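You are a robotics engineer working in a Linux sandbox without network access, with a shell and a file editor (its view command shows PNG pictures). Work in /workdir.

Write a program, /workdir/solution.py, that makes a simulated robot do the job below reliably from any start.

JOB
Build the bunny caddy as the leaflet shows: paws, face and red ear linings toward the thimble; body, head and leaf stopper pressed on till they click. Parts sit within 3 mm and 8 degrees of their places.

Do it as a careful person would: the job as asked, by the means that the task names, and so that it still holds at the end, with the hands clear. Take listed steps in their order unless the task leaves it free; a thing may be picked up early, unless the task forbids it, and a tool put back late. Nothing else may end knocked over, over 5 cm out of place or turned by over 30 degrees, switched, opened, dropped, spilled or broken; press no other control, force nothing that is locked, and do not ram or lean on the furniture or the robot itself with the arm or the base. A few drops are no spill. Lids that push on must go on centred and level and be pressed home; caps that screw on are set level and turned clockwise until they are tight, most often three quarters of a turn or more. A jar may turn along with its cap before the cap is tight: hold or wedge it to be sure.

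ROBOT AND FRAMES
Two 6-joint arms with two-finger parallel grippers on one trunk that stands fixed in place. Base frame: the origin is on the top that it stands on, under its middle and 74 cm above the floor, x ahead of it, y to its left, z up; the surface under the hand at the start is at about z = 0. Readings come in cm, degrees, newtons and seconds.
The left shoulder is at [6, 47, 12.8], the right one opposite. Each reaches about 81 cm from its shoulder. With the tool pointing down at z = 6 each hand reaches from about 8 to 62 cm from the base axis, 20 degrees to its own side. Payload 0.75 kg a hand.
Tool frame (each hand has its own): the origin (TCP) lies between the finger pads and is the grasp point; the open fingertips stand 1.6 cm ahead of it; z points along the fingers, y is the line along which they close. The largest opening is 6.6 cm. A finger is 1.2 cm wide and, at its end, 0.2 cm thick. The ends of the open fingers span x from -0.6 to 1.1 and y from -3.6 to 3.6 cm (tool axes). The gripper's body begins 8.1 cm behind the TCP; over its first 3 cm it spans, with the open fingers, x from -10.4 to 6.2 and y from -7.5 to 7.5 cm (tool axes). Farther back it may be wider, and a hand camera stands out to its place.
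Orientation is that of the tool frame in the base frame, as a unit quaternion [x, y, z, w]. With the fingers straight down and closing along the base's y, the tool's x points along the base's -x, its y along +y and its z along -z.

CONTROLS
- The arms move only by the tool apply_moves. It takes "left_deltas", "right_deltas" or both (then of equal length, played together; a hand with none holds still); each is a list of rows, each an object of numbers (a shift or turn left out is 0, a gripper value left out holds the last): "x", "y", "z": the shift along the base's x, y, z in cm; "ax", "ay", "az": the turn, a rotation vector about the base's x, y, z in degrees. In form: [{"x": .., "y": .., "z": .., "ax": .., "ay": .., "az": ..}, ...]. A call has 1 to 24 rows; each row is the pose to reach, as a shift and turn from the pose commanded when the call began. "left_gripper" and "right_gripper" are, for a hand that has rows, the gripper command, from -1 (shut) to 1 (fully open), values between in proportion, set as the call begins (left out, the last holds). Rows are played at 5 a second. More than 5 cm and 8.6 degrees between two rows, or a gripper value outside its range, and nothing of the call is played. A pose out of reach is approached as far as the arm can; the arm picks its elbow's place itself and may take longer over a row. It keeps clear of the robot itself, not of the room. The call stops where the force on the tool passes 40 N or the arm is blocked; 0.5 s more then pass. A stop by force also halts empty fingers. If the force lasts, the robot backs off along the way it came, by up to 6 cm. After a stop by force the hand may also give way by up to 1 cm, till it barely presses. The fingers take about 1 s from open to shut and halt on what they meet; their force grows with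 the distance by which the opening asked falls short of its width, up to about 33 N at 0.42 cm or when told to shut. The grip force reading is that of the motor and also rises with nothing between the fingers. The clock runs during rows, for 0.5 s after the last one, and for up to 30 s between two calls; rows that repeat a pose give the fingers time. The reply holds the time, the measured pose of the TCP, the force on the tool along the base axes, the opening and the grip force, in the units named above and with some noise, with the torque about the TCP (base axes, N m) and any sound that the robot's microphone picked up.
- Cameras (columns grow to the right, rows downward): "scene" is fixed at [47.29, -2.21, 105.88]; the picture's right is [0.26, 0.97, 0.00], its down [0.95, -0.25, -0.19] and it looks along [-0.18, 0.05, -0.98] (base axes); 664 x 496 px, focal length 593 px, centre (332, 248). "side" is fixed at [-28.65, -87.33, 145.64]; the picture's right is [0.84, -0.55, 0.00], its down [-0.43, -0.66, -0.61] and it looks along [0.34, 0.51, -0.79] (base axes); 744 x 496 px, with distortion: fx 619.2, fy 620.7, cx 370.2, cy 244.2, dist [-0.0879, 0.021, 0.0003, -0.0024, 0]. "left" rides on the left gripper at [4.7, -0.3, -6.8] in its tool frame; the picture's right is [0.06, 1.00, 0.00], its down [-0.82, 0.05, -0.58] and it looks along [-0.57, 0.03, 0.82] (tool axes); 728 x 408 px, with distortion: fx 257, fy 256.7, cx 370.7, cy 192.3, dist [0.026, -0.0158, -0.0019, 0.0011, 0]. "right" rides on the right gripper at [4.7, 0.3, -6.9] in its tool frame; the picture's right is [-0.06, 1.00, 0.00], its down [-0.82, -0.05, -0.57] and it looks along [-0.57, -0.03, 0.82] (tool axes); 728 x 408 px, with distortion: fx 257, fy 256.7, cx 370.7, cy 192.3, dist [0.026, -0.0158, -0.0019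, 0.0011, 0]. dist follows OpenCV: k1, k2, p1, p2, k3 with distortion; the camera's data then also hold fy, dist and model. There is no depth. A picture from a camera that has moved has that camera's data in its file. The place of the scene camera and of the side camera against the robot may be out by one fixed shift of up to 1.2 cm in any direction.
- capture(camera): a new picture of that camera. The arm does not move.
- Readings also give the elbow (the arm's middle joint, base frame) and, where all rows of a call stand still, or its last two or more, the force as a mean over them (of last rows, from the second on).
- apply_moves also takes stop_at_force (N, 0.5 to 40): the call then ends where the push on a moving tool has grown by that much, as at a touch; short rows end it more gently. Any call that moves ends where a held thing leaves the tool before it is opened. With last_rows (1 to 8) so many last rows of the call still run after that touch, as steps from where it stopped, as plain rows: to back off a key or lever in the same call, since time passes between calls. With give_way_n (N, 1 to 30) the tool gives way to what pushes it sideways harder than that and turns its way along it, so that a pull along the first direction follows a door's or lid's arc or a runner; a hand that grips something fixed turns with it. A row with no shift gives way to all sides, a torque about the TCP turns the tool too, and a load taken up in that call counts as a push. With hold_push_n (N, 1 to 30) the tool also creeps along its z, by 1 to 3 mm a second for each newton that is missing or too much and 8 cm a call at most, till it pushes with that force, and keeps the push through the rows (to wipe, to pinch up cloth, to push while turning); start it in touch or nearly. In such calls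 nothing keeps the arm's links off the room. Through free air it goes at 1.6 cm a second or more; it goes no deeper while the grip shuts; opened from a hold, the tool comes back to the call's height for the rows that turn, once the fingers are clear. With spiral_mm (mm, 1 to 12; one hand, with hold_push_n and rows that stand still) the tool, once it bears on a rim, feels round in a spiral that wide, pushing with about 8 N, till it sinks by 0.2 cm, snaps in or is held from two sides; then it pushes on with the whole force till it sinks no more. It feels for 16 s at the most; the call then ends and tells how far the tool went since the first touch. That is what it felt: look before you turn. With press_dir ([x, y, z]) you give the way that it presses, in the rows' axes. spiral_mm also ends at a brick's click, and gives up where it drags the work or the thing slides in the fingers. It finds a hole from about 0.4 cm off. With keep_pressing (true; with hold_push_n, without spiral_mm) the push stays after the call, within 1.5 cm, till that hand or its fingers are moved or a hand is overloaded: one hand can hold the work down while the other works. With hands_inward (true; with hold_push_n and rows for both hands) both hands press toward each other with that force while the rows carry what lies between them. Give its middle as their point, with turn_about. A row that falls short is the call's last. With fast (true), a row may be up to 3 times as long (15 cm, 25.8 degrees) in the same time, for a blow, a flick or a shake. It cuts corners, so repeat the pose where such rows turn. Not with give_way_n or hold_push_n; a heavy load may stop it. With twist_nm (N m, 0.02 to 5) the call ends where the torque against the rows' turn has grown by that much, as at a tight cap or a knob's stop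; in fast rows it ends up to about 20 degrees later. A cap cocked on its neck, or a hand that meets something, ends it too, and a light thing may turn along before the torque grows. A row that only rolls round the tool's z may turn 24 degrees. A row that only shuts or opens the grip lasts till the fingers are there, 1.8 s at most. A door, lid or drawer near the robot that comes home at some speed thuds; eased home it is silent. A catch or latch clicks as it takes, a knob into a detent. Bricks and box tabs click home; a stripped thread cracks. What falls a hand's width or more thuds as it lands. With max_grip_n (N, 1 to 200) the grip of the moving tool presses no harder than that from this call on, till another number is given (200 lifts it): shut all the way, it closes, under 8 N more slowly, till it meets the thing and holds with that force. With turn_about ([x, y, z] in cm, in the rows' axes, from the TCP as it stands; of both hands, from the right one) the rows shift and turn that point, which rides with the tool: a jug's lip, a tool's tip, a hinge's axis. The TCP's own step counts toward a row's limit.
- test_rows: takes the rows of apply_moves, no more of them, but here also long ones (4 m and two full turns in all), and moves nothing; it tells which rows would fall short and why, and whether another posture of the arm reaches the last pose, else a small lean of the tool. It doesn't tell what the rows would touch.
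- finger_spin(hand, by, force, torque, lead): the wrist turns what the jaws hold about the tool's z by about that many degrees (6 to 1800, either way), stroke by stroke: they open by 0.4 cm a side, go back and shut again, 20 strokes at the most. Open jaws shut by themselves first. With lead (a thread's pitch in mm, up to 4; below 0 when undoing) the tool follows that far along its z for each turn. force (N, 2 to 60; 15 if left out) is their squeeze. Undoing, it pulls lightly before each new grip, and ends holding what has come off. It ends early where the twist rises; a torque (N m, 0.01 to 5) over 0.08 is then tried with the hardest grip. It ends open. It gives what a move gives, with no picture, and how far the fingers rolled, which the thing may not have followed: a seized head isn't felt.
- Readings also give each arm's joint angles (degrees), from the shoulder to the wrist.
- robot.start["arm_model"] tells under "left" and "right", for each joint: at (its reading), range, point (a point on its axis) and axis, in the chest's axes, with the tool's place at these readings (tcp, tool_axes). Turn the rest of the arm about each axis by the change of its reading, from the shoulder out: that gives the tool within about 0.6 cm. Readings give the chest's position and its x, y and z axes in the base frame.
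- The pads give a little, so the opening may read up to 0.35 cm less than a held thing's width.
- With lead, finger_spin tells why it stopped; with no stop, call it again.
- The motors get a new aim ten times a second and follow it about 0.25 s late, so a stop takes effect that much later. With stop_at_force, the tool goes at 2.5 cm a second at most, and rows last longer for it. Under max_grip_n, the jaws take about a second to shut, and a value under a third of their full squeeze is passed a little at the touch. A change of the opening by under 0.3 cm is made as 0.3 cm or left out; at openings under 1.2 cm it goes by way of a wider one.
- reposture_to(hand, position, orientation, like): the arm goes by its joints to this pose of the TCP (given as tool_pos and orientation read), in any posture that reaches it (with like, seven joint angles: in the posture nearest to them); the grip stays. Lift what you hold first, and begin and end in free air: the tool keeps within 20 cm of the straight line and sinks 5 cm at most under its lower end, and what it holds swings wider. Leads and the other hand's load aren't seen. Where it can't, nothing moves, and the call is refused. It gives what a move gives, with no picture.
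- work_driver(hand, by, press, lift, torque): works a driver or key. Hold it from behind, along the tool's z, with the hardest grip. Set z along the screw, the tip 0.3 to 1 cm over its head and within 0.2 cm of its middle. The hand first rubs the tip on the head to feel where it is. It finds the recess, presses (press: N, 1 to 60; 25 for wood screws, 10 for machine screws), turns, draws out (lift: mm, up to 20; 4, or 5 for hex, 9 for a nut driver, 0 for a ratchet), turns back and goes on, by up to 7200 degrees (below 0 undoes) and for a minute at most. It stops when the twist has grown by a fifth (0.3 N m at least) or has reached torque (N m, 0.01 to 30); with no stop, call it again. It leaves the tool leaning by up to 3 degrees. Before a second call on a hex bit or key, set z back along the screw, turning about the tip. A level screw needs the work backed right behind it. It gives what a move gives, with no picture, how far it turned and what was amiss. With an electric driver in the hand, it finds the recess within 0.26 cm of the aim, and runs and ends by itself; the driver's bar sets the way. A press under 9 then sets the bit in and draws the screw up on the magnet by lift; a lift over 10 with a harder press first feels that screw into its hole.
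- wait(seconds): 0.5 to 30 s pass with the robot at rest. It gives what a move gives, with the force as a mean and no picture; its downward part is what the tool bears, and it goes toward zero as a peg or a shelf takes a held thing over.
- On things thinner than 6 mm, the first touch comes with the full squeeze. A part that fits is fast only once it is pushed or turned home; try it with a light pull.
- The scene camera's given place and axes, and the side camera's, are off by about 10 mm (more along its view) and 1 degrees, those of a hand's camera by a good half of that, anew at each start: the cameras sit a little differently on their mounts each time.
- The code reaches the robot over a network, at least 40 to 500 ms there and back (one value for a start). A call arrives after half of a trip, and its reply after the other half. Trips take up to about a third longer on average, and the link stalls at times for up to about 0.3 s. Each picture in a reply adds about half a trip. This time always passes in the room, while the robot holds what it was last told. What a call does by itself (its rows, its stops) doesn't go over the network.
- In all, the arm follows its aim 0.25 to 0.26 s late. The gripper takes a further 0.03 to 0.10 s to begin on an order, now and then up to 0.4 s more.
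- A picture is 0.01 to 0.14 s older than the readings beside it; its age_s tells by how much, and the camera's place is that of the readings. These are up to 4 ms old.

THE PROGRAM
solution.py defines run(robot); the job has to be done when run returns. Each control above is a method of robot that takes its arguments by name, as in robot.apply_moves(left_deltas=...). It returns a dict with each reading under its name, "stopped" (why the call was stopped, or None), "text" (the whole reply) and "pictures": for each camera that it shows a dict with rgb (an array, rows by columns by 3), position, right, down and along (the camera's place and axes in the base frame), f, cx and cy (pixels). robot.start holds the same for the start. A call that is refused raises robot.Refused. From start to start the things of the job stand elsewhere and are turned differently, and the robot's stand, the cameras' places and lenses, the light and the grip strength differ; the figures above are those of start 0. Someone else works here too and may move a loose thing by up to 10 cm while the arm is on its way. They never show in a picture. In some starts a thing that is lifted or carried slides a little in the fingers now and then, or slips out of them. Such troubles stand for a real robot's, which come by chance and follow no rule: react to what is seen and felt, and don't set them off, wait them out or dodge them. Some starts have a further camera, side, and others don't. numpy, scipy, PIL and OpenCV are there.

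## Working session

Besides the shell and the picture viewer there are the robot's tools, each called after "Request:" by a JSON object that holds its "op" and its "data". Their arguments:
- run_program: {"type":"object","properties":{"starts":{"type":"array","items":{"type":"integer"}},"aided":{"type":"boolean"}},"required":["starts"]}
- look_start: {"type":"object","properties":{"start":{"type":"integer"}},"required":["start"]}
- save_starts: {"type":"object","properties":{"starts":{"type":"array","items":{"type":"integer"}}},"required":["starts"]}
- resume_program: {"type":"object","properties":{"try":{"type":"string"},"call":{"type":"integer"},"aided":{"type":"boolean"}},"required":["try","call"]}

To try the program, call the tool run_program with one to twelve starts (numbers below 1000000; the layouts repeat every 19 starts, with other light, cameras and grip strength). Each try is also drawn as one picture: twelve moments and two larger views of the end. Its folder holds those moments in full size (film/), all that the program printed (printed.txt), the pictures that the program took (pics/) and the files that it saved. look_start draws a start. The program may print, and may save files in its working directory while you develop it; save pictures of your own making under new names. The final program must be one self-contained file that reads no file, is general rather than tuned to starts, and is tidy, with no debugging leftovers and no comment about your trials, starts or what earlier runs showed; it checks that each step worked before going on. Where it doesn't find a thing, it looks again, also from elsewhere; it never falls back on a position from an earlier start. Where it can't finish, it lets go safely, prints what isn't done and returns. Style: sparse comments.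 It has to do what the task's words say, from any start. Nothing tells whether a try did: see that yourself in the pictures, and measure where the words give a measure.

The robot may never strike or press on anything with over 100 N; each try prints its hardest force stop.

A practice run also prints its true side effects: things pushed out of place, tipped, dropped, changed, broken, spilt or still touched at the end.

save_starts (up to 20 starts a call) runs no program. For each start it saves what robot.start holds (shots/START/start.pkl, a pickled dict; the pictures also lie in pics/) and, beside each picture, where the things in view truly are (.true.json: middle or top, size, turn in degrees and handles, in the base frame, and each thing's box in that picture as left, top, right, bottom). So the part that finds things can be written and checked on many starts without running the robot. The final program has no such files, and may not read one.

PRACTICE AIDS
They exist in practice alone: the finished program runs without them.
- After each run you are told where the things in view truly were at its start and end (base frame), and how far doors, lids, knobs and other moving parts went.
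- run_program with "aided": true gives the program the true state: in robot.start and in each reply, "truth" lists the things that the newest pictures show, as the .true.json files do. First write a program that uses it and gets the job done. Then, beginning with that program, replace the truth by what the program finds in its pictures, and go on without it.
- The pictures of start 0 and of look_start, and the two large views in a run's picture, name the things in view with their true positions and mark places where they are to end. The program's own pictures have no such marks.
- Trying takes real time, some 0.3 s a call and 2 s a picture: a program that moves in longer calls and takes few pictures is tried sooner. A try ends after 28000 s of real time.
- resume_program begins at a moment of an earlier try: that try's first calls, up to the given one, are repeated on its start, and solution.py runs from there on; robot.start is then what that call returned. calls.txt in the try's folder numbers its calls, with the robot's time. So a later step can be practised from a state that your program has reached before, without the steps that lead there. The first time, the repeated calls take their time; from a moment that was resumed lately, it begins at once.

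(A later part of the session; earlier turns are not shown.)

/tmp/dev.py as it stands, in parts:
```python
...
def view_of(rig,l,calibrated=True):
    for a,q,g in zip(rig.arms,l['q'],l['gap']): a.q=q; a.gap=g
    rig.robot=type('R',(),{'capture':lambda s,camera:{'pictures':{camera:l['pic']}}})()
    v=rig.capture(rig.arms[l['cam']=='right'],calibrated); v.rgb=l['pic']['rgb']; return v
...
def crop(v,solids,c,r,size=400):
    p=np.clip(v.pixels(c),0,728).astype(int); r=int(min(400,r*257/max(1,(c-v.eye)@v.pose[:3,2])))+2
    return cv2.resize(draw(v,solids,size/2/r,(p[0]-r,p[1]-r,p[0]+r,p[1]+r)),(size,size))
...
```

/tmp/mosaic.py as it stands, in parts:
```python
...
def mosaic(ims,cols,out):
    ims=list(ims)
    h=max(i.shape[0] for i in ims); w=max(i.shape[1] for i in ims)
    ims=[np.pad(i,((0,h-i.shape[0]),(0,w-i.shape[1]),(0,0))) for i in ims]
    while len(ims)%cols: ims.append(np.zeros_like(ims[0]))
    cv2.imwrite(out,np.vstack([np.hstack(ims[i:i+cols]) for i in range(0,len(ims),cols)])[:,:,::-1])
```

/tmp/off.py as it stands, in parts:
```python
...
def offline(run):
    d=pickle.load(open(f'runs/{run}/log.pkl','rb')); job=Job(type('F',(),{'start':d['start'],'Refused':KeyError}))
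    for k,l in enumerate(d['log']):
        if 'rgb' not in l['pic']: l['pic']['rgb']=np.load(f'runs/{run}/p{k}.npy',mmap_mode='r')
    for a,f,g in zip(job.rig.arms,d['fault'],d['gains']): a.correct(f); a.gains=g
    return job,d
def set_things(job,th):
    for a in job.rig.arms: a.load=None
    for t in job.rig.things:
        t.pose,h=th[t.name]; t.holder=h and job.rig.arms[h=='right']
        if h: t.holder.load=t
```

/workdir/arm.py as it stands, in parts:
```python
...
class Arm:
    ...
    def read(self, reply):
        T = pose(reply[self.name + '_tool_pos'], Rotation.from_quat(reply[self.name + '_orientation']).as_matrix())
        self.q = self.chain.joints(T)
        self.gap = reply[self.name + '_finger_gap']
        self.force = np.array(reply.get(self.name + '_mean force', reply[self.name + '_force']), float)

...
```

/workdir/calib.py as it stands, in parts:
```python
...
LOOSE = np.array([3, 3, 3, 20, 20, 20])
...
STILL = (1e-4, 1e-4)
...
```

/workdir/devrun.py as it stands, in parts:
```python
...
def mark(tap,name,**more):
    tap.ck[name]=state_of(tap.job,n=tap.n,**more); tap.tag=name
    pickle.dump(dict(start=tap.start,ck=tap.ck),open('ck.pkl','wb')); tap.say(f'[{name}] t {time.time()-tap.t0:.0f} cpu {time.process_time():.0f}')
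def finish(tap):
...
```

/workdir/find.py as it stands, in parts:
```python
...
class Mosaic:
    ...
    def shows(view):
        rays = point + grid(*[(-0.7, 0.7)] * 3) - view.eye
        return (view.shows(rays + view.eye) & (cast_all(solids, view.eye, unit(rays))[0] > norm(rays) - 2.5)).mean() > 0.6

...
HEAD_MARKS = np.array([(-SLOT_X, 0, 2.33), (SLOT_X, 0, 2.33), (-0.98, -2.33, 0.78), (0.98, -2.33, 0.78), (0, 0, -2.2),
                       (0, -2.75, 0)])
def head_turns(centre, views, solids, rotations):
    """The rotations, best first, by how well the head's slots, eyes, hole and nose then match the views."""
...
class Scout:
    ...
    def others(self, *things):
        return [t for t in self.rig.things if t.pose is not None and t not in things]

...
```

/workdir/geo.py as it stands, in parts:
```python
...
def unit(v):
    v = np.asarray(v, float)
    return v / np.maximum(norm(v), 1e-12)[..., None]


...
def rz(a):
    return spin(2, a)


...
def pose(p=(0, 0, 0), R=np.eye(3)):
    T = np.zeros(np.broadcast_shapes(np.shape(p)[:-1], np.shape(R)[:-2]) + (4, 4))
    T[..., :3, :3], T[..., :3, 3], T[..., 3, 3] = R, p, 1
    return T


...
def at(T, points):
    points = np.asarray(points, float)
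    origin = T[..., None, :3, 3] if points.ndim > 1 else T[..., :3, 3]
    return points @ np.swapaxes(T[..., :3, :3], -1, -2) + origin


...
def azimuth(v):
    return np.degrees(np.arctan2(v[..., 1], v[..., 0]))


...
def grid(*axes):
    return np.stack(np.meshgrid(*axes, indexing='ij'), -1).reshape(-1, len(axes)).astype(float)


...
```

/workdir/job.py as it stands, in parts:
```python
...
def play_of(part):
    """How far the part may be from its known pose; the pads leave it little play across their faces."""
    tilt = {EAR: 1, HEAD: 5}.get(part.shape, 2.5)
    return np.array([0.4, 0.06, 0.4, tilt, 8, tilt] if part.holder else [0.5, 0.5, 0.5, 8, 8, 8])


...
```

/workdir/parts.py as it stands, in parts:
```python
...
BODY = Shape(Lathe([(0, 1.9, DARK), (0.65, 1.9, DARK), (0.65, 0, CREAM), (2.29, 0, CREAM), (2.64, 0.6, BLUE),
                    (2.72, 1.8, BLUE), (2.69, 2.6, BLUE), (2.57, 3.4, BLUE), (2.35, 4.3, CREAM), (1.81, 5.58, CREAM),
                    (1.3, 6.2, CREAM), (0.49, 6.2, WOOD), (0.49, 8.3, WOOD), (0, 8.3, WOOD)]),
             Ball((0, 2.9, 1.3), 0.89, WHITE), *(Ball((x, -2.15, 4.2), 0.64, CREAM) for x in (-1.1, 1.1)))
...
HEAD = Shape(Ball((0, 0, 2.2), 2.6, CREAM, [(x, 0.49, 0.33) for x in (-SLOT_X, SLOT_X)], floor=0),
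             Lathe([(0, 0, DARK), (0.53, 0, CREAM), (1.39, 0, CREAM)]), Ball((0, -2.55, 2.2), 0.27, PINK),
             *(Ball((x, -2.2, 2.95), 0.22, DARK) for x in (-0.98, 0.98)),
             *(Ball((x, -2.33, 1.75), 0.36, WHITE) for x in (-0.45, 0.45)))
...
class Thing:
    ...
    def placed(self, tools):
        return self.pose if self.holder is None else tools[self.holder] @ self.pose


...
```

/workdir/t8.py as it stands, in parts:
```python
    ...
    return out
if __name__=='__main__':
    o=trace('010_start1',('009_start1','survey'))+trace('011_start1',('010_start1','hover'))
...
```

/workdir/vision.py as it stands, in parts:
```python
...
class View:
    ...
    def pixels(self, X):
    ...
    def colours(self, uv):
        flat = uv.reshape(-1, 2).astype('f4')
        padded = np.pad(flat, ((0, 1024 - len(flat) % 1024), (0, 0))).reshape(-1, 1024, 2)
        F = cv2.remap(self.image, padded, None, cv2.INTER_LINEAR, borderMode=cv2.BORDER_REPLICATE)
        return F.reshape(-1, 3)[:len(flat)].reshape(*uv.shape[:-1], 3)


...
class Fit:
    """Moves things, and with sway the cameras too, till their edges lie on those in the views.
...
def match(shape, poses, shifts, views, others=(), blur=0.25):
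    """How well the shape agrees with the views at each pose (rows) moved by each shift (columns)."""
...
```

```bash
cd /workdir && cat parts.py vision.py
```

```text
from geo import *


# ---------------------------------------------------------------- the kit
# Each part has its origin under its middle and faces its -y.

DECK, BOARD_TOP = 2.3, 0.8
BODY_PEG, THIMBLE_PEG, SPOOL_PEG, CARROT_HOLE, RECESS = (0, 1.8), (1.2, -4.2), (7.4, 2.2), (7.2, -3.6), (-7.2, -1.2)
SLOT_X = 1.13
UPRIGHT = pose(R=rx(90))


def peg(centre, radius, top):
    return Lathe([(radius, DECK, WOOD), (radius, top, WOOD), (0, top, WOOD)], centre, gap=0.15)


def pit(centre, radius, top, bottom, paint):
    return Lathe([(radius, top, paint), (radius, bottom, paint), (0, bottom, paint)], centre, gap=0.15)


def mirrored(half):
    return half + [(-x, z) for x, z in half[::-1]]


def board(length, width, top):
    return Shape(Slab(oblong(24, 22), 0, BOARD_TOP - 0.05, WOOD, gap=0.8),
                 Slab(oblong(23, 21), BOARD_TOP - 0.04, BOARD_TOP, FELT, gap=0.8),
                 Slab(oblong(length, width, 0, 7), BOARD_TOP, top, BROWN, gap=0.4))


BASE = Shape(Slab(rounded(21.6, 13.2, 2.6), 0, DECK, MINT, holes=[(*CARROT_HOLE, 0.83), (*RECESS, 2.26)]),
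             peg(BODY_PEG, 0.59, 4), peg(THIMBLE_PEG, 0.59, 3.8), peg(SPOOL_PEG, 0.39, 7.25),
             pit(CARROT_HOLE, 0.83, DECK, 0.7, DARK), pit(RECESS, 2.26, DECK, 1.65, MINT))
BODY = Shape(Lathe([(0, 1.9, DARK), (0.65, 1.9, DARK), (0.65, 0, CREAM), (2.29, 0, CREAM), (2.64, 0.6, BLUE),
                    (2.72, 1.8, BLUE), (2.69, 2.6, BLUE), (2.57, 3.4, BLUE), (2.35, 4.3, CREAM), (1.81, 5.58, CREAM),
                    (1.3, 6.2, CREAM), (0.49, 6.2, WOOD), (0.49, 8.3, WOOD), (0, 8.3, WOOD)]),
             Ball((0, 2.9, 1.3), 0.89, WHITE), *(Ball((x, -2.15, 4.2), 0.64, CREAM) for x in (-1.1, 1.1)))
COLLAR = Shape(Lathe([(0.6, 0, PINK), (2.27, 0, PINK), (2.27, 0.9, PINK), (0.6, 0.9, DARK), (0.6, 0, DARK)]))
HEAD = Shape(Ball((0, 0, 2.2), 2.6, CREAM, [(x, 0.49, 0.33) for x in (-SLOT_X, SLOT_X)], floor=0),
             Lathe([(0, 0, DARK), (0.53, 0, CREAM), (1.39, 0, CREAM)]), Ball((0, -2.55, 2.2), 0.27, PINK),
             *(Ball((x, -2.2, 2.95), 0.22, DARK) for x in (-0.98, 0.98)),
             *(Ball((x, -2.33, 1.75), 0.36, WHITE) for x in (-0.45, 0.45)))
EAR = Shape(Slab(mirrored([(0.45, 1.4), (0.85, 2.3), (1.05, 3.8), (0.95, 5.3), (0.6, 6.6), (0.25, 7.1)]),
                 -0.3, 0.3, CREAM, UPRIGHT, gap=0.15),
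            Slab(mirrored([(0.45, 0), (0.45, 1.45)]), -0.3, 0.3, CREAM, UPRIGHT, gap=0.15),
            Slab(mirrored([(0.3, 2.3), (0.65, 3.8), (0.58, 5.3), (0.25, 6.4)]), 0.3, 0.31, RED, UPRIGHT, gap=0.15))
THIMBLE = Shape(Lathe([(0, 2, GOLD), (0.65, 2, GOLD), (0.8, 0, BRASS), (0.98, 0, BRASS), (0.98, 0.22, BRASS),
                       (0.88, 0.32, BRASS), (0.77, 1.92, GOLD), (0.55, 2.13, GOLD), (0, 2.2, GOLD)], gap=0.12))
SPOOL = Shape(Lathe([(0.5, 0, WOOD), (1.7, 0, WOOD), (1.7, 0.32, WOOD), (1.62, 0.32, PURPLE), (1.62, 3.88, WOOD),
                     (1.7, 3.88, WOOD), (1.7, 4.2, WOOD), (0.5, 4.2, DARK), (0.5, 0, DARK)]))
CUSHION = Shape(Lathe([(0, 0, WOOD), (2.2, 0, WOOD), (2.2, 2.08, WOOD), (0, 2.08, WOOD)]),
                Ball((0, 0, 2.3), (2.17, 2.17, 1.68), ROSE, floor=2.0))
CARROT = Shape(Lathe([(0, 0, ORANGE), (0.6, 0, ORANGE), (0.77, 0.2, ORANGE), (0.78, 1.75, ORANGE),
                      (1.01, 3.2, ORANGE), (1.16, 4.2, ORANGE), (1.245, 5.15, ORANGE), (1.22, 6, ORANGE),
                      (1.05, 6.4, ORANGE), (0.5, 6.4, DARK), (0.5, 3, DARK), (0, 3, DARK)], gap=0.15))
STOPPER = Shape(Lathe([(0, 0, GREEN), (0.49, 0, GREEN), (0.49, 0.9, GREEN), (0.72, 0.9, GREEN), (0.7, 1.8, GREEN),
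                       (0.86, 2.94, GREEN), (0.645, 3.43, GREEN), (0, 3.43, GREEN)], gap=0.12))
BUNNY_BOARD, NOTIONS_BOARD = board(13, 3, 2.2), board(14, 4, 2.4)
LEAFLET = Shape(Slab(oblong(42, 30, 0, 15), -0.04, 0, WHITE, pose(R=rx(62)), gap=1.0),
                Hull([(x, y, z) for x in (-20.5, 20.5) for y, z in ((0.5, 0), (14.3, 26), (19.3, 0))]))
POLE = Shape(Lathe([(5, 0, NONE), (5, 14, NONE), (3, 15, NONE), (3, 70, NONE), (0, 70, NONE)], gap=2))
PEDESTAL = Shape(Lathe([(10.5, 0, NONE), (10.5, 1, NONE), (7.5, 1, NONE), (7.5, 16, NONE), (0, 16, NONE)], gap=2))


class Thing:
    """A shape at a pose; while an arm holds it, the pose is in that arm's tool frame."""

    def __init__(self, name, shape, T=None):
        self.name, self.shape, self.pose, self.holder = name, shape, T, None

    def placed(self, tools):
        return self.pose if self.holder is None else tools[self.holder] @ self.pose


def rests(*tilts, rolls=(0,), step=20):
    """Rotations for these tilts of a part's axis, all the way round."""
    return [rz(a) @ ry(tilt) @ rz(roll) for tilt in tilts for roll in rolls
            for a in (range(0, 360, step) if tilt % 180 else [0])]


class Part(Thing):
    """A loose part.

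    paint shows most at the height blob, rests are the ways it may lie, and holds the heights and widths at
    which it is gripped. It ends at seat in the frame of the thing it goes on, after sliding in by depth.
    """

    def __init__(self, name, shape, paint, blob, rests, holds, on, seat, depth, lean=0, faced=False, clicks=False):
        super().__init__(name, shape)
        self.paint, self.blob, self.rests, self.holds = paint, UP * blob, rests, holds
        self.on, self.seat, self.depth, self.faced, self.clicks = on, pose(seat, ry(lean)), depth, faced, clicks
        self.clicked, self.presses, self.last = False, 0, None

    @property
    def goal(self):
        """Its pose when seated; the head makes up for half of what the body is turned."""
        turned = azimuth((inv(self.on.goal) @ self.on.pose)[:3, 0]) if self.shape is HEAD else 0
        return self.on.pose @ self.seat @ pose(R=rz(-turned / 2))

    def misfit(self):
        """How it sits against its seat: cm aside, cm high, degrees of tilt and of turn."""
        T = inv(self.goal) @ self.pose
        return np.array([norm(T[:2, 3]), T[2, 3], angle(T[:3, 2], UP), abs(azimuth(T[:3, 0])) * self.faced])

    def engaged(self):
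        aside, high, tilt, _ = self.misfit()
        return aside < 0.6 and high < self.depth and tilt < 25

    def in_place(self):
        loose = self.clicks and not self.clicked
        limits = (0.45, 0.3, 12, 9) if self.shape is EAR else (0.35, 0.7, 7, 4) if loose else (0.35, 0.3, 7, 8)
        return (self.misfit() < limits).all()

    def resting(self, spot, R):
        return pose(spot - np.r_[(R @ self.blob)[:2], (self.shape.cloud @ R[2]).min()], R)


def kit(base):
    """The parts in the leaflet's order."""
    body = Part('body', BODY, BLUE, 2.4, rests(0, rolls=range(0, 360, 30)) + rests(85, 101.5, rolls=(-38, -142), step=15),
                [(1.3, 5.38), (1.9, 5.44), (2.6, 5.4)], base, (*BODY_PEG, DECK), 1.7, faced=True, clicks=True)
    collar = Part('collar', COLLAR, PINK, 0.6, rests(0), [(0.5, 4.54)], body, (0, 0, 6.2), 2.1)
    head = Part('head', HEAD, CREAM, 2.2, rests(0, rolls=range(0, 360, 20)), [(2.2, 5.2)],
                body, (0, 0, 7.1), 1.2, faced=True, clicks=True)
    ears = [Part(name, EAR, RED, 4.2, rests(90, rolls=(90, -90), step=15), [(4.6, 0.6), (5.6, 0.6), (3.9, 2.1)],
                 head, (0.82 * side, 0, 3.38), 1.25, 15 * side, faced=True) for name, side in (('right ear', 1), ('left ear', -1))]
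    thimble = Part('thimble', THIMBLE, GOLD, 1.1, rests(0, 96, 180, step=30), [(1.0, 1.67), (1.4, 1.62)],
                   base, (*THIMBLE_PEG, DECK), 1.5)
    spool = Part('spool', SPOOL, PURPLE, 2.1, rests(0) + rests(90)[:9], [(2.1, 3.3), (2.9, 3.3)],
                 base, (*SPOOL_PEG, DECK), 4.9)
    cushion = Part('pincushion', CUSHION, ROSE, 2.8, rests(0, 90, 135, 180, step=30), [(1.5, 4.4)],
                   base, (*RECESS, 1.65), 0.65)
    carrot = Part('carrot', CARROT, ORANGE, 3.6, rests(0, 84, 180, step=15), [(4.7, 2.42), (5.4, 2.48)],
                  base, (*CARROT_HOLE, 0.7), 1.6)
    stopper = Part('leaf stopper', STOPPER, GREEN, 2, rests(0, 85, 180), [(2.1, 1.5), (2.6, 1.62)],
                   carrot, (0, 0, 5.5), 0.9, clicks=True)
    return [body, collar, head, *ears, thimble, spool, cushion, carrot, stopper]
from parts import *


# ---------------------------------------------------------------- pictures

# Log red/green and blue/green of each paint, and their spread in strength and in hue.
PAINTS = {TABLE: (0.09, -0.17, 0.035, 0.03), CREAM: (0.09, -0.175, 0.04, 0.03), MINT: (-0.2, -0.14, 0.04, 0.03),
          WOOD: (0.18, -0.31, 0.065, 0.035), BLUE: (-0.19, 0.17, 0.07, 0.035), WHITE: (0.02, -0.04, 0.05, 0.04),
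          PINK: (0.38, 0.055, 0.06, 0.04), ROSE: (0.59, 0.12, 0.09, 0.05), RED: (0.6, 0.1, 0.15, 0.06),
          PURPLE: (0.33, 0.44, 0.12, 0.05), GOLD: (0.28, -1.0, 0.25, 0.09), BRASS: (0.26, -0.87, 0.24, 0.09),
          ORANGE: (0.57, -0.72, 0.15, 0.07), GREEN: (-0.46, -0.42, 0.1, 0.05), BROWN: (0.3, -0.2, 0.07, 0.04),
          FELT: (-0.04, 0.05, 0.04, 0.03)}
CHROMA = np.array([PAINTS.get(paint, (9, 9, 1, 1)) for paint in range(FELT + 1)], 'f4')
HUE = unit(CHROMA[:, :2]).astype('f4')


def likeness(F, paint):
    """How well the colours F (log brightness and chroma) pass for that paint, from 0 to 1."""
    c, hue = CHROMA[paint], HUE[paint]
    u, v = F[..., 1] - c[..., 0], F[..., 2] - c[..., 1]
    d = ((u * hue[..., 0] + v * hue[..., 1]) / c[..., 2]) ** 2 + ((v * hue[..., 0] - u * hue[..., 1]) / c[..., 3]) ** 2
    return 1 / (1 + (d / 6) ** 2)


def contrast(A, B):
    return np.sqrt((A[..., 0] - B[..., 0]) ** 2 + 6 * ((A[..., 1] - B[..., 1]) ** 2 + (A[..., 2] - B[..., 2]) ** 2))


def agreement(A, B, inner, outer):
    """How well the colours on the two sides of an edge match the paints expected there."""
    darker = np.clip((A[..., 0] - B[..., 0] - 0.15) / 0.25, 0, 1)
    unlike = 1 - np.where(np.isin(inner, (CREAM, WOOD, WHITE)), 0, 0.7) * likeness(B, inner)
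    other = np.where(outer == DARK, darker, np.where(outer == NONE, unlike, 0.25 + 0.75 * likeness(B, outer)))
    return likeness(A, inner) * other


class View:
    """A hand camera's picture, with the camera's pose and the robot's own bulk at that moment."""

    def __init__(self, picture, T, gains=1, tools=None, robot=()):
        self.pose = self.reckoned = T
        self.tools = tools
        self.f = np.array([picture['f'], picture.get('fy', picture['f'])])
        self.centre = np.array([picture['cx'], picture['cy']]) - 0.5
        self.dist = np.array(picture.get('dist', np.zeros(5)), float)
        self.size = np.array(picture['rgb'].shape[1::-1])
        r, g, b = cv2.split(cv2.GaussianBlur(picture['rgb'] * np.float32(gains), (0, 0), 0.7) + np.float32(8))
        self.image = cv2.merge([np.log((r + g + b) / 3), np.log(r / g), np.log(b / g)])
        cells = self.size // 4
        depth = cast_all(robot, self.eye, self.rays(grid(*map(np.arange, cells)) * 4 + 1.5))[0]
        self.blocked = cv2.erode(np.minimum(depth, 1e3).reshape(cells).T.astype('f4'), np.ones((3, 3), 'u1'))

    @property
    def eye(self):
        return self.pose[:3, 3]

    def block_dark(self):
        """Takes all large dark patches for the robot."""
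        dark = cv2.resize(self.image[..., 0], self.blocked.shape[::-1], interpolation=cv2.INTER_AREA) < np.log(75)
        dark = cv2.morphologyEx(dark.astype('u1'), cv2.MORPH_OPEN, np.ones((4, 4), 'u1'))
        self.blocked[cv2.dilate(dark, np.ones((5, 5), 'u1')) > 0] = 0

    def pixels(self, X):
        C = (X - self.eye) @ self.pose[:3, :3]
        x, y = (np.clip(C[..., i] / np.maximum(C[..., 2], 1e-3), -1.7, 1.7) for i in (0, 1))
        r = x * x + y * y
        k1, k2, p1, p2, k3 = self.dist
        g = 1 + r * (k1 + r * (k2 + r * k3))
        return np.stack([x * g + 2 * p1 * x * y + p2 * (r + 2 * x * x),
                         y * g + p1 * (r + 2 * y * y) + 2 * p2 * x * y], -1) * self.f + self.centre

    def rays(self, uv):
        K = np.array([[self.f[0], 0, self.centre[0]], [0, self.f[1], self.centre[1]], [0, 0, 1]])
        flat = cv2.undistortPoints(np.asarray(uv, float).reshape(-1, 1, 2), K, self.dist).reshape(-1, 2)
        return unit(np.c_[flat, np.ones(len(flat))]) @ self.pose[:3, :3].T

    def shows(self, X, uv=None):
        uv = self.pixels(X) if uv is None else uv
        inside = ((uv > 4) & (uv < self.size - 5)).all(-1) & ((X - self.eye) @ self.pose[:3, 2] > 1)
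        cell = (np.where(inside[..., None], uv, 0) // 4).astype(int)
        return inside & (self.blocked[cell[..., 1], cell[..., 0]] > norm(X - self.eye))

    def colours(self, uv):
        flat = uv.reshape(-1, 2).astype('f4')
        padded = np.pad(flat, ((0, 1024 - len(flat) % 1024), (0, 0))).reshape(-1, 1024, 2)
        F = cv2.remap(self.image, padded, None, cv2.INTER_LINEAR, borderMode=cv2.BORDER_REPLICATE)
        return F.reshape(-1, 3)[:len(flat)].reshape(*uv.shape[:-1], 3)


def white_balance(view):
    """Gains that give the commonest colour on the table's plane the table's own."""
    X = grid(np.arange(0, 45, 0.5), np.arange(-45, 45, 0.5), [0])
    F = view.colours(view.pixels(X[view.shows(X)]))
    chroma = F[F[:, 0] > np.log(90), 1:] - CHROMA[TABLE, :2]
    cast = np.zeros(2)
    for width in (0.2, 0.12, 0.06, 0.04):
        near = norm(chroma - cast) < width
        if near.any():
            cast = np.median(chroma[near], 0)
    return np.exp(-1.05 * np.array([cast[0], 0, cast[1]]))


class Edges:
    """The edges of a shape that a view should show: points, pixels, normals and the paints beside them."""

    def __init__(self, view, shape, T, others=(), most=None):
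        eye = view.eye
        P, ways = shape.lines(at(inv(T), eye))
        self.index = np.flatnonzero(np.isfinite(P[:, 0]))
        X = at(T, P[self.index])
        shown = view.shows(X)
        self.index, X = self.index[shown], X[shown]
        ways, depth, D = unit(ways[self.index] @ T[:3, :3].T), norm(X - eye), unit(X - eye)
        aside = unit(np.cross(D, ways))
        rays = unit(np.vstack([D - aside * 1.3 / view.f[0], D + aside * 1.3 / view.f[0]]))
        (ta, tb), (pa, pb), (na, nb) = (np.split(a, 2) for a in cast_all([(shape, T), *others], eye, rays))
        with np.errstate(invalid='ignore'):
            step = np.abs(ta - tb) > 0.8
            keep = np.abs(np.minimum(ta, tb) - depth) < np.maximum(0.9, 0.2 * np.sqrt(depth))
        keep &= np.maximum(ta, tb) > depth - 0.25
        keep &= (pa != pb) | step | ((na * nb).sum(1) < 0.6)
        swap = (pa <= DARK) | ((pb > DARK) & (tb < ta))
        keep &= np.where(swap, pb, pa) > DARK
        keep = np.flatnonzero(keep)
        if most and len(keep) > most:
            keep = keep[np.linspace(0, len(keep) - 1, most).astype(int)]
        self.index, self.points, self.depth = self.index[keep], X[keep], depth[keep]
        self.inner, self.outer = np.where(swap, pb, pa)[keep], np.where(swap, pa, pb)[keep]
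        self.crease = ((pa == pb) & ~step)[keep]
        self.pixels = view.pixels(self.points)
        along = view.pixels(self.points + 0.01 * ways[keep]) - self.pixels
        out = view.pixels(self.points + 0.01 * np.where(swap[:, None], -aside, aside)[keep]) - self.pixels
        normal = unit(along[:, ::-1] * [-1, 1])
        self.normal = normal * np.sign((out * normal).sum(1))[:, None]

    def seek(self, view, reach):
        """How far along its normal each edge is found, and how surely."""
        s = np.arange(-reach - 2.5, reach + 2.6, 0.5)
        line = self.pixels[:, None] + s[:, None] * self.normal[:, None]
        along = 1.2 * self.normal[:, None, ::-1] * [-1, 1]
        F = (view.colours(line - along) + view.colours(line) + view.colours(line + along)) / 3
        match = agreement(F[:, :-10], F[:, 10:], self.inner[:, None], self.outer[:, None])
        strength = np.clip((contrast(F[:, 3:-7], F[:, 7:-3]) - 0.03) / 0.1, 0, 1)
        linear = np.exp(F[..., :1]) * np.concatenate([np.ones_like(F[..., :1]), F[..., 1:]], -1)
        slope = contrast(linear[:, 3:-5], linear[:, 5:-3])
        before, here, after = slope[:, :-2], slope[:, 1:-1], slope[:, 2:]
        sure = match * strength * ((here >= before) & (here >= after))
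        s = s[5:-5]
        i, n = (sure * here ** 0.3 * np.exp(-0.6 * (s / reach) ** 2)).argmax(1), np.arange(len(F))
        a, b, c = before[n, i], here[n, i], after[n, i]
        return s[i] + np.clip(0.25 * (a - c) / np.minimum(a - 2 * b + c, -1e-6), -0.25, 0.25), sure[n, i]


class Fit:
    """Moves things, and with sway the cameras too, till their edges lie on those in the views.

    give maps each thing to how far it may shift (cm) and turn (degrees) along its own axes, or along the
    tool's while it is held. score tells what share of a thing's edges was found, count how many there were.
    """

    def __init__(self, give, views, others=(), reaches=(5, 3, 2), sway=(0.04, 0.12)):
        things = list(give)
        first = {thing: thing.pose for thing in things}
        axes = [np.kron(np.eye(2), t.pose[:3, :3].T if t.holder else np.eye(3)) / give[t] for t in things]
        stiffness = block_diag(*(A @ A.T for A in axes), *[np.diag(np.repeat(sway, 3) ** -2.0)] * len(views))
        for reach in reaches:
            blocks = [block for k, view in enumerate(views)
                      for block in self.measure(things, len(things) + k, view, others, reach)]
            pull = stiffness @ np.concatenate(
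                [offset(self.about(t, inv(t.pose) @ first[t]), np.eye(4)) for t in things]
                + [offset(view.reckoned, view.pose) for view in views])
            step = np.zeros(len(pull))
            for k in range(4):
                H, g = stiffness.copy(), pull.copy()
                for _, columns, J, found, sure, worth in blocks:
                    width = max(0.7, reach / (1.5 + k))
                    w = 2 * sure * worth / (1 + ((found - J @ step[columns]) / width) ** 2) ** 2
                    H[np.ix_(columns, columns)] += J.T @ (J * w[:, None])
                    g[columns] += J.T @ (w * found)
                step = np.linalg.solve(H, g)
            moves = step.reshape(-1, 6)
            for thing, move in zip(things, moves):
                thing.pose = thing.pose @ self.about(thing, nudged(np.eye(4), move), -1)
            for view, move in zip(views, moves[len(things):]):
                view.pose = nudged(view.pose, move)
        hits, self.count = dict.fromkeys(things, 0.0), dict.fromkeys(things, 0.0)
        for thing, columns, J, found, sure, worth in blocks:
            hits[thing] += (worth * sure * np.exp(-0.5 * (found - J @ step[columns]) ** 2)).sum()
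            self.count[thing] += worth.sum()
        self.score = {thing: hits[thing] / (self.count[thing] + 3) for thing in things}

    @staticmethod
    def about(thing, T, sign=1):
        middle = pose(sign * thing.shape.middle)
        return inv(middle) @ T @ middle

    @staticmethod
    def measure(things, slot, view, others, reach):
        solids = [(thing.shape, thing.placed(view.tools)) for thing in (*things, *others)]
        for k, thing in enumerate(things):
            shape, T = solids[k]
            edges = Edges(view, shape, T, solids[:k] + solids[k + 1:])
            if len(edges.points) < 4:
                continue
            X = edges.points
            rate = np.stack([((view.pixels(X + 1e-3 * a) - edges.pixels) * edges.normal).sum(1) * 1e3
                             for a in np.eye(3)], 1)
            J = np.c_[rate @ T[:3, :3], np.radians(np.cross(X - at(T, shape.middle), rate)) @ T[:3, :3],
                      -rate, -np.radians(np.cross(X - view.eye, rate))]
            worth = np.minimum(1, 15 / edges.depth) * np.where(edges.crease, 0.4, 1)
            yield (thing, np.r_[6 * k:6 * k + 6, 6 * slot:6 * slot + 6], J, *edges.seek(view, reach), worth)


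def match(shape, poses, shifts, views, others=(), blur=0.25):
    """How well the shape agrees with the views at each pose (rows) moved by each shift (columns)."""
    total, count = np.zeros((len(poses), len(shifts))), np.full((len(poses), 1), 10.0)
    for i, T in enumerate(poses):
        middle = at(T, shape.middle)
        for view in views:
            edges = Edges(view, shape, T, others, most=90)
            if len(edges.points) < 4:
                continue
            uv = edges.pixels + (view.pixels(middle + shifts) - view.pixels(middle))[:, None]
            aside = edges.normal * np.maximum(1.5, blur * view.f[0] / edges.depth)[:, None]
            A, B = view.colours(uv - aside), view.colours(uv + aside)
            worth = np.where(edges.crease, 0.3, 1)
            total[i] += (agreement(A, B, edges.inner, edges.outer) * np.clip(contrast(A, B) / 0.2, 0, 1)) @ worth
            count[i] += worth.sum()
    return total / count
```

```bash
cd /workdir && cat show.py && cat off.py && OMP_NUM_THREADS=1 python show.py 020_start25 50 66 head 4.5 240
```

```text
# show.py run first last [radius] : overlay final (or next-picture) beliefs on pictures
from off import *
job,d=offline(sys.argv[1]); L=d['log']; a,b=int(sys.argv[2]),int(sys.argv[3]); name=sys.argv[4]; r=float(sys.argv[5]); size=int(sys.argv[6]) if len(sys.argv)>6 else 450
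L=L[a:b or None]; nxt=d['log'][b]['things'] if b and b<len(d['log']) else d['things']; ims=[]
for l in L:
    v=view_of(job.rig,l); set_things(job,nxt if len(sys.argv)<=7 else l['things']); p=[t for t in job.rig.things if t.name==name][0]
    so=[(t.shape,t.placed(v.tools)) for t in job.rig.things if t.pose is not None]
    ims.append(crop(v,so,at(p.placed(v.tools),p.shape.middle*.6),r,size))
mosaic(ims,min(len(ims),1800//size),'view/a.png')
from dev import *
from devrun import *
import find
TN={'body':'bunny body','collar':'bunny collar','head':'bunny head','thimble':'thimble','spool':'wooden spool','pincushion':'pincushion','carrot':'carrot needle tube','leaf stopper':'leaf stopper','left ear':'wooden ear','right ear':'wooden ear','base':'caddy base'}
def offline(run):
    d=pickle.load(open(f'runs/{run}/log.pkl','rb')); job=Job(type('F',(),{'start':d['start'],'Refused':KeyError}))
    for k,l in enumerate(d['log']):
        if 'rgb' not in l['pic']: l['pic']['rgb']=np.load(f'runs/{run}/p{k}.npy',mmap_mode='r')
    for a,f,g in zip(job.rig.arms,d['fault'],d['gains']): a.correct(f); a.gains=g
    return job,d
def set_things(job,th):
    for a in job.rig.arms: a.load=None
    for t in job.rig.things:
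        t.pose,h=th[t.name]; t.holder=h and job.rig.arms[h=='right']
        if h: t.holder.load=t
```

View /workdir/view/a.png

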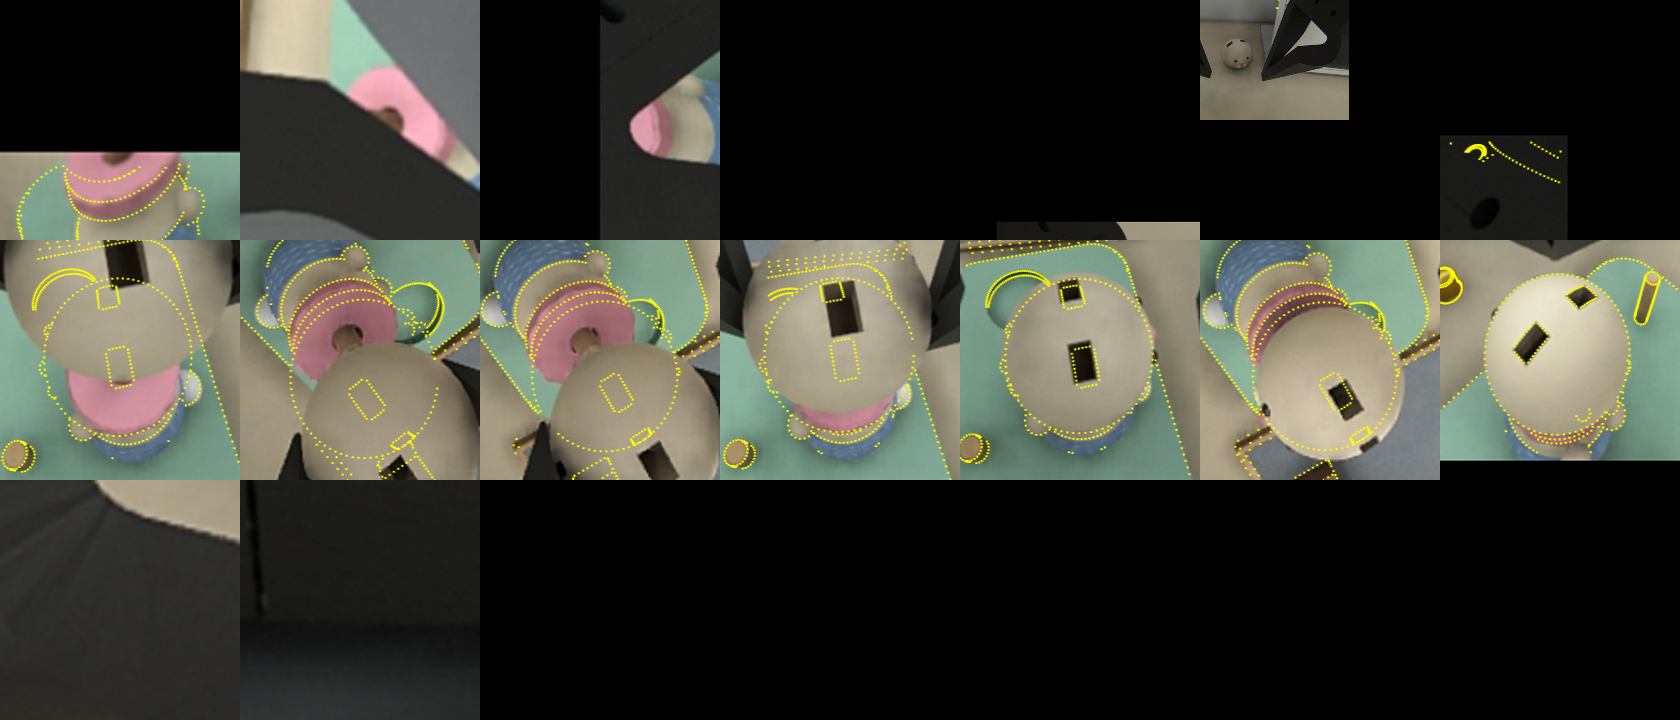

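```bash
cd /workdir && cat > t30.py <<'E'
from off import *
run=sys.argv[1]; ks=eval(sys.argv[2]); kb=int(sys.argv[3])
job,d=offline(run); set_things(job,d['log'][kb]['things']); head=job.parts[2]
views=[view_of(job.rig,d['log'][k]) for k in ks]
T0=head.placed(views[-1].tools); print(azimuth(T0[:3,0]), head.holder)
ims=[]
for v in views:
    ims.append(crop(v,[],at(T0,head.shape.middle),3.6,400))
for v in views:
    ims.append(crop(v,[(HEAD,T0)],at(T0,head.shape.middle),3.6,400))
mosaic(ims,len(views),'view/a.png')
head.holder=None
for a in (0,180):
    head.pose=T0@pose(R=rz(a))
    f=Fit({head:LOOSE},views,job.scout.others(head),(4,3,2),STILL); print(a,f.score[head],f.count[head])
    R=head_turns(at(head.pose,head.blob),views,[],rz(np.arange(0,360,3)))[:3]; print([azimuth(r[:,0]) for r in R])
E
OMP_NUM_THREADS=1 python t30.py 020_start25 "[53,54,55,56]" 56
```

```text
118.13649471534595 None
0 0.8266251433292152 525.8961417054796
[np.float64(-63.000000000000014), np.float64(-59.99999999999999), np.float64(-66.00000000000003)]
180 0.7935178180317239 561.2714934357394
[np.float64(-63.000000000000014), np.float64(-59.99999999999999), np.float64(-66.00000000000003)]
```

View /workdir/view/a.png

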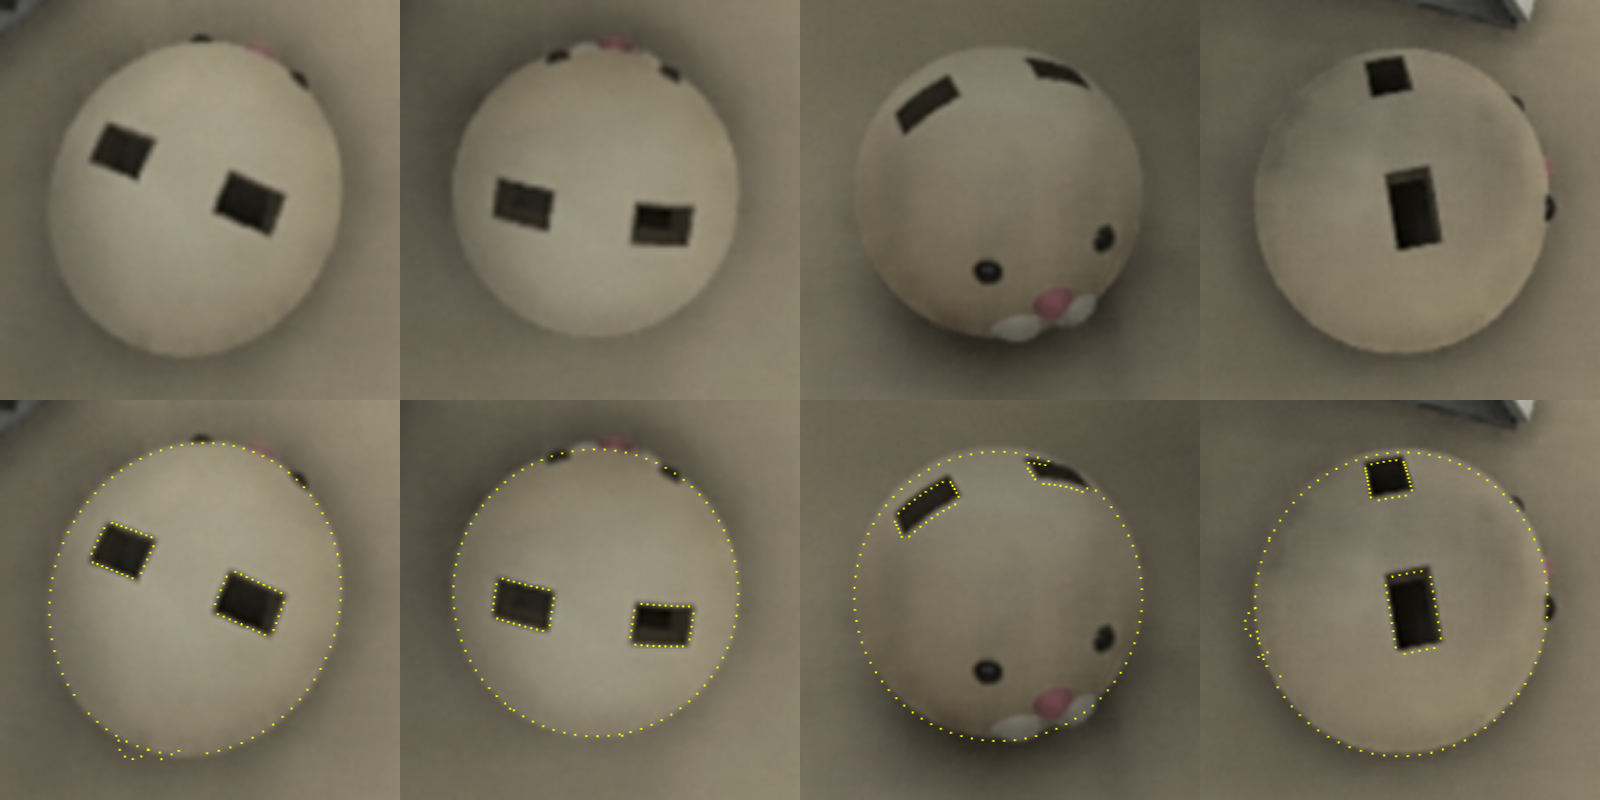

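```bash
cd /workdir && cat > t31.py <<'E'
from off import *
import glob,re
def marks(centre, views, rotations):
    out = HEAD_MARKS @ np.swapaxes(rotations, 1, 2)
    score = np.zeros(len(rotations))
    for view in views:
        X = centre + out
        plain = np.median(view.colours(view.pixels(centre + grid(*[(-1.2, 0, 1.2)] * 3)))[:, 0])
        F = view.colours(view.pixels(X))
        there = np.clip((plain - F[..., 0] - 0.25) / 0.45, 0, 1)
        there[:, -1] = np.clip((F[:, -1, 1] - 0.14) / 0.1, 0, 1)
        facing = np.clip((unit(out) * unit(view.eye - X)).sum(-1) * 3 - 0.3, 0, 1)
        score += ((there - 0.35) * facing * view.shows(X) * (X[..., 2] > 0.6)) @ [1.5, 1.5, 1, 1, 1.5, 1]
    return score
def stages(run,name):
    lines=open(f'runs/{run}/dev.txt').read().split('\n'); order=['survey','body','collar','head','right ear','left ear','thimble']
    on=False
    for l in lines:
        if f'[{order[order.index(name)-1]}]' in l: on=True
        if f'[{name}]' in l: break
        m=re.match(r'\s*\d+ p(\d+)\s+(confirm|measure) (\d) ',l)
        if on and m: yield m[2],int(m[1]),int(m[3])
if __name__=='__main__':
  for run in sorted(p.split('/')[1] for a in sys.argv[1:] for p in glob.glob(f'runs/{a}_*/log.pkl')):
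    job,d=offline(run); out=[]
    for name in('body','head'):
      part=[p for p in job.parts if p.name==name][0]
      for kind,p,n in stages(run,name):
        if p>=len(d['log']): continue
        views=[view_of(job.rig,l) for l in d['log'][p-n:p]]; set_things(job,d['log'][p-1]['things'])
        if part.pose is None: continue
        Fit({part:play_of(part)},views,job.scout.others(part),(8,5,3,2),(0.08,0.25))
        T=part.placed(views[-1].tools); so=[(t.shape,t.placed(views[-1].tools)) for t in job.scout.others(part)]
        if name=='head':
            s=marks(at(T,part.blob),views,np.array([T[:3,:3],T[:3,:3]@rz(180)])); out.append(f'H{kind[0]}{s[0]-s[1]:.1f}')
        else:
            s=match(BODY,[T@pose(R=rz(a)) for a in range(0,360,10)],np.zeros((1,3)),views,so,0.15)[:,0]
            out.append(f'B{kind[0]}{100*(s[[0,1,-1]].max()-s[3:-2].max()):.0f}')
    print(run,*out)
E
OMP_NUM_THREADS=1 python t31.py 020 019 018
```

```text
018_start10 Bc10 Bm12 Bm15 Bm23 Hc1.3 Hm0.9 Hm0.6 Hm0.8
018_start11 Bc5 Bc12 Bm8 Bm12 Bm18 Hc1.6 Hm2.2 Hm0.3 Hm1.2 Hm0.5
018_start12 Bc5 Bc3 Bc9 Bm5 Bm6 Hc1.3 Hm1.5 Hm1.5 Hm1.6 Hm0.8
018_start13
018_start14 Bc8 Bm12 Bm12 Bm18 Hc2.1 Hm3.3 Hm3.0 Hm1.2
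018_start15 Bc3 Bc10 Bm5 Bm8 Bm11 Hc1.9 Hm1.3 Hm1.1 Hm0.6
018_start7 Bc6 Bc7 Bm9 Bm10 Bm12 Bm20 Hc0.8 Hm0.7 Hm0.0 Hm0.5
018_start8
018_start9 Bc6 Bm14 Bm14 Bm22 Hc-2.0 Hc0.9 Hm2.2 Hm2.2 Hm1.2
019_start16 Bc6 Bc9 Bm9 Bm10 Bm17 Hc2.1 Hc0.4 Hc1.6 Hc1.9
019_start17 Bc7 Bc10 Bm8 Bm11 Bm21 Hc-0.0 Hc0.0 Hc0.3 Hc1.5 Hc1.7 Hm4.2 Hm2.9 Hm1.4 Hm0.6
019_start18 Bc8 Bc8 Bm11 Bm16 Bm21 Hc1.7 Hm1.7 Hm2.0 Hm2.1 Hm1.8 Hm0.4
019_start19 Bc5 Bc11 Bm7 Bm15 Bm18 Hc1.2 Hm2.4 Hm0.9 Hm0.3
019_start21 Bc5 Bm15 Bm12 Hc-1.7 Hc2.8 Hm4.9 Hm3.8 Hm0.7
019_start22 Bc6 Bm9 Bm6 Bm20 Hc1.4 Hm4.3 Hm2.6 Hm0.5
019_start27 Bc6 Bc9 Bm11 Bm13 Bm22 Hc-2.4 Hc1.5 Hm4.7 Hm3.0 Hm1.1
019_start31 Bc6 Bc11 Bm9 Bm8 Bm20 Hc1.4 Hm1.9 Hm1.6 Hm2.0 Hm2.0 Hm2.7 Hc1.8 Hm3.1 Hm3.7 Hm2.6 Hm0.4
019_start32 Bc6 Bc4 Bm12 Bm14 Bm20 Hc1.4 Hm2.0 Hm1.9 Hm0.5
020_start16 Bc4 Bc6 Bm10 Bm11 Bm18 Hc1.1 Hc2.0 Hm0.9 Hm1.2 Hm1.5 Hm1.1
020_start20 Bc7 Bm13 Bm13 Bm14 Hc2.2 Hc1.7 Hm0.7 Hm0.6 Hm0.4 Hm0.4
020_start24 Bc3 Bc8 Bm6 Bm9 Bm20 Hc2.3 Hm2.2 Hm0.8 Hm0.4
020_start25 Bc5 Bc11 Bm6 Bm11 Hc-2.2 Hm-0.5 Hm-0.9 Hm-0.5
020_start26 Bc6 Bc12 Bm7 Bm9 Bm32 Hc2.2 Hm2.1 Hm1.0 Hm0.4
020_start36 Bc8 Bc12 Bm9 Bm8 Bm6 Bm23 Hc0.1 Hc-0.3 Hc0.8 Hc-0.1 Hc0.4 Hc1.9 Hm4.2 Hm2.2 Hm0.6
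020_start40 Bc10 Bm14 Bm8 Bm21 Hc-1.1 Hc1.7 Hm0.3 Hm-0.1 Hm5.9 Hc0.5 Hm0.0 Hm2.3 Hm2.5 Hm2.3 Hm0.4
020_start41 Bc9 Bm10 Bm11 Bm4 Bm23 Hc0.8 Hm1.3 Hm1.0 Hm1.2
020_start46 Bc5 Bc4 Bc19 Bc9 Bc13 Bm7 Bm8 Bm15 Bm20 Hc-0.9 Hm-0.6 Hm-0.4 Hm-0.6 Hm-1.0
```

```bash
cd /workdir && grep -v " servo" runs/020_start40/dev.txt | cut -c1-230 | sed -n '/\[left ear\]/,$p' | head -70
```

```text
 538 p105 [left ear] t 1258 cpu 66
 549 p107   confirm 2 0.43 [ 0.06  0.09 -0.   -0.01  0.   -0.  ] at [47.8 -0.8  1.1] tilt 0 ([47.9, -1.1, 1.1], -61.0, 0)
 561 p107 pick thimble True right seat score -1.4 tilts 22 23 h 1.4 cost 0.32 w 1.62 gap 1.69
 566 p108   regard 1 True 0.58 n 66 d [-0.13 -0.05  0.56 -0.38  3.8  -0.16]
 566 p108 insert TROUBLE the right arm cannot reach there
 566 p108 advance TROUBLE the right arm cannot reach there
 569 p108 put_down TROUBLE the right arm was stopped: stopped in row 20 (right hand): the arm was blocked; the commanded pose is now the measured one
 569 p108 advance TROUBLE the right arm was stopped: stopped in row 20 (right hand): the arm was blocked; the commanded pose is now the measured one
 574 p109   regard 1 True 0.63 n 57 d [-0.08  0.    0.16 -0.21  0.44 -0.08]
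 574 p109 put_down TROUBLE the right arm cannot reach there
 574 p109 advance TROUBLE the right arm cannot reach there
 579 p110   regard 1 True 0.58 n 66 d [ 0.06  0.01 -0.17 -0.38 -1.39 -0.11]
 579 p110 put_down TROUBLE the right arm cannot reach there
 579 p110 advance TROUBLE the right arm cannot reach there
 584 p111   regard 1 True 0.59 n 66 d [-0.03 -0.01  0.07  0.03  0.61 -0.  ]
 584 p111 put_down TROUBLE the right arm cannot reach there
 584 p111 advance TROUBLE the right arm cannot reach there
 589 p112   regard 1 True 0.58 n 65 d [ 0.01  0.01 -0.02 -0.09 -0.14 -0.03]
 589 p112 put_down TROUBLE the right arm cannot reach there
 589 p112 advance TROUBLE the right arm cannot reach there
 591 p112 mount TROUBLE gave up on the thimble: the right arm cannot reach there
 591 p112 STOPPED gave up on the thimble: the right arm cannot reach there
 598 p113   regard 1 True 0.57 n 57 d [-0.04 -0.01  0.12  0.44  0.72  0.14]
 598 p113 put_down TROUBLE the right arm cannot reach there
 601 p113 put_down TROUBLE the right arm was stopped: stopped in row 11 (right hand): the arm was blocked; the commanded pose is now the measured one
 606 p114   regard 1 True 0.59 n 55 d [-0.02 -0.    0.05  0.2   0.49  0.06]
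 606 p114 put_down TROUBLE the right arm cannot reach there
```

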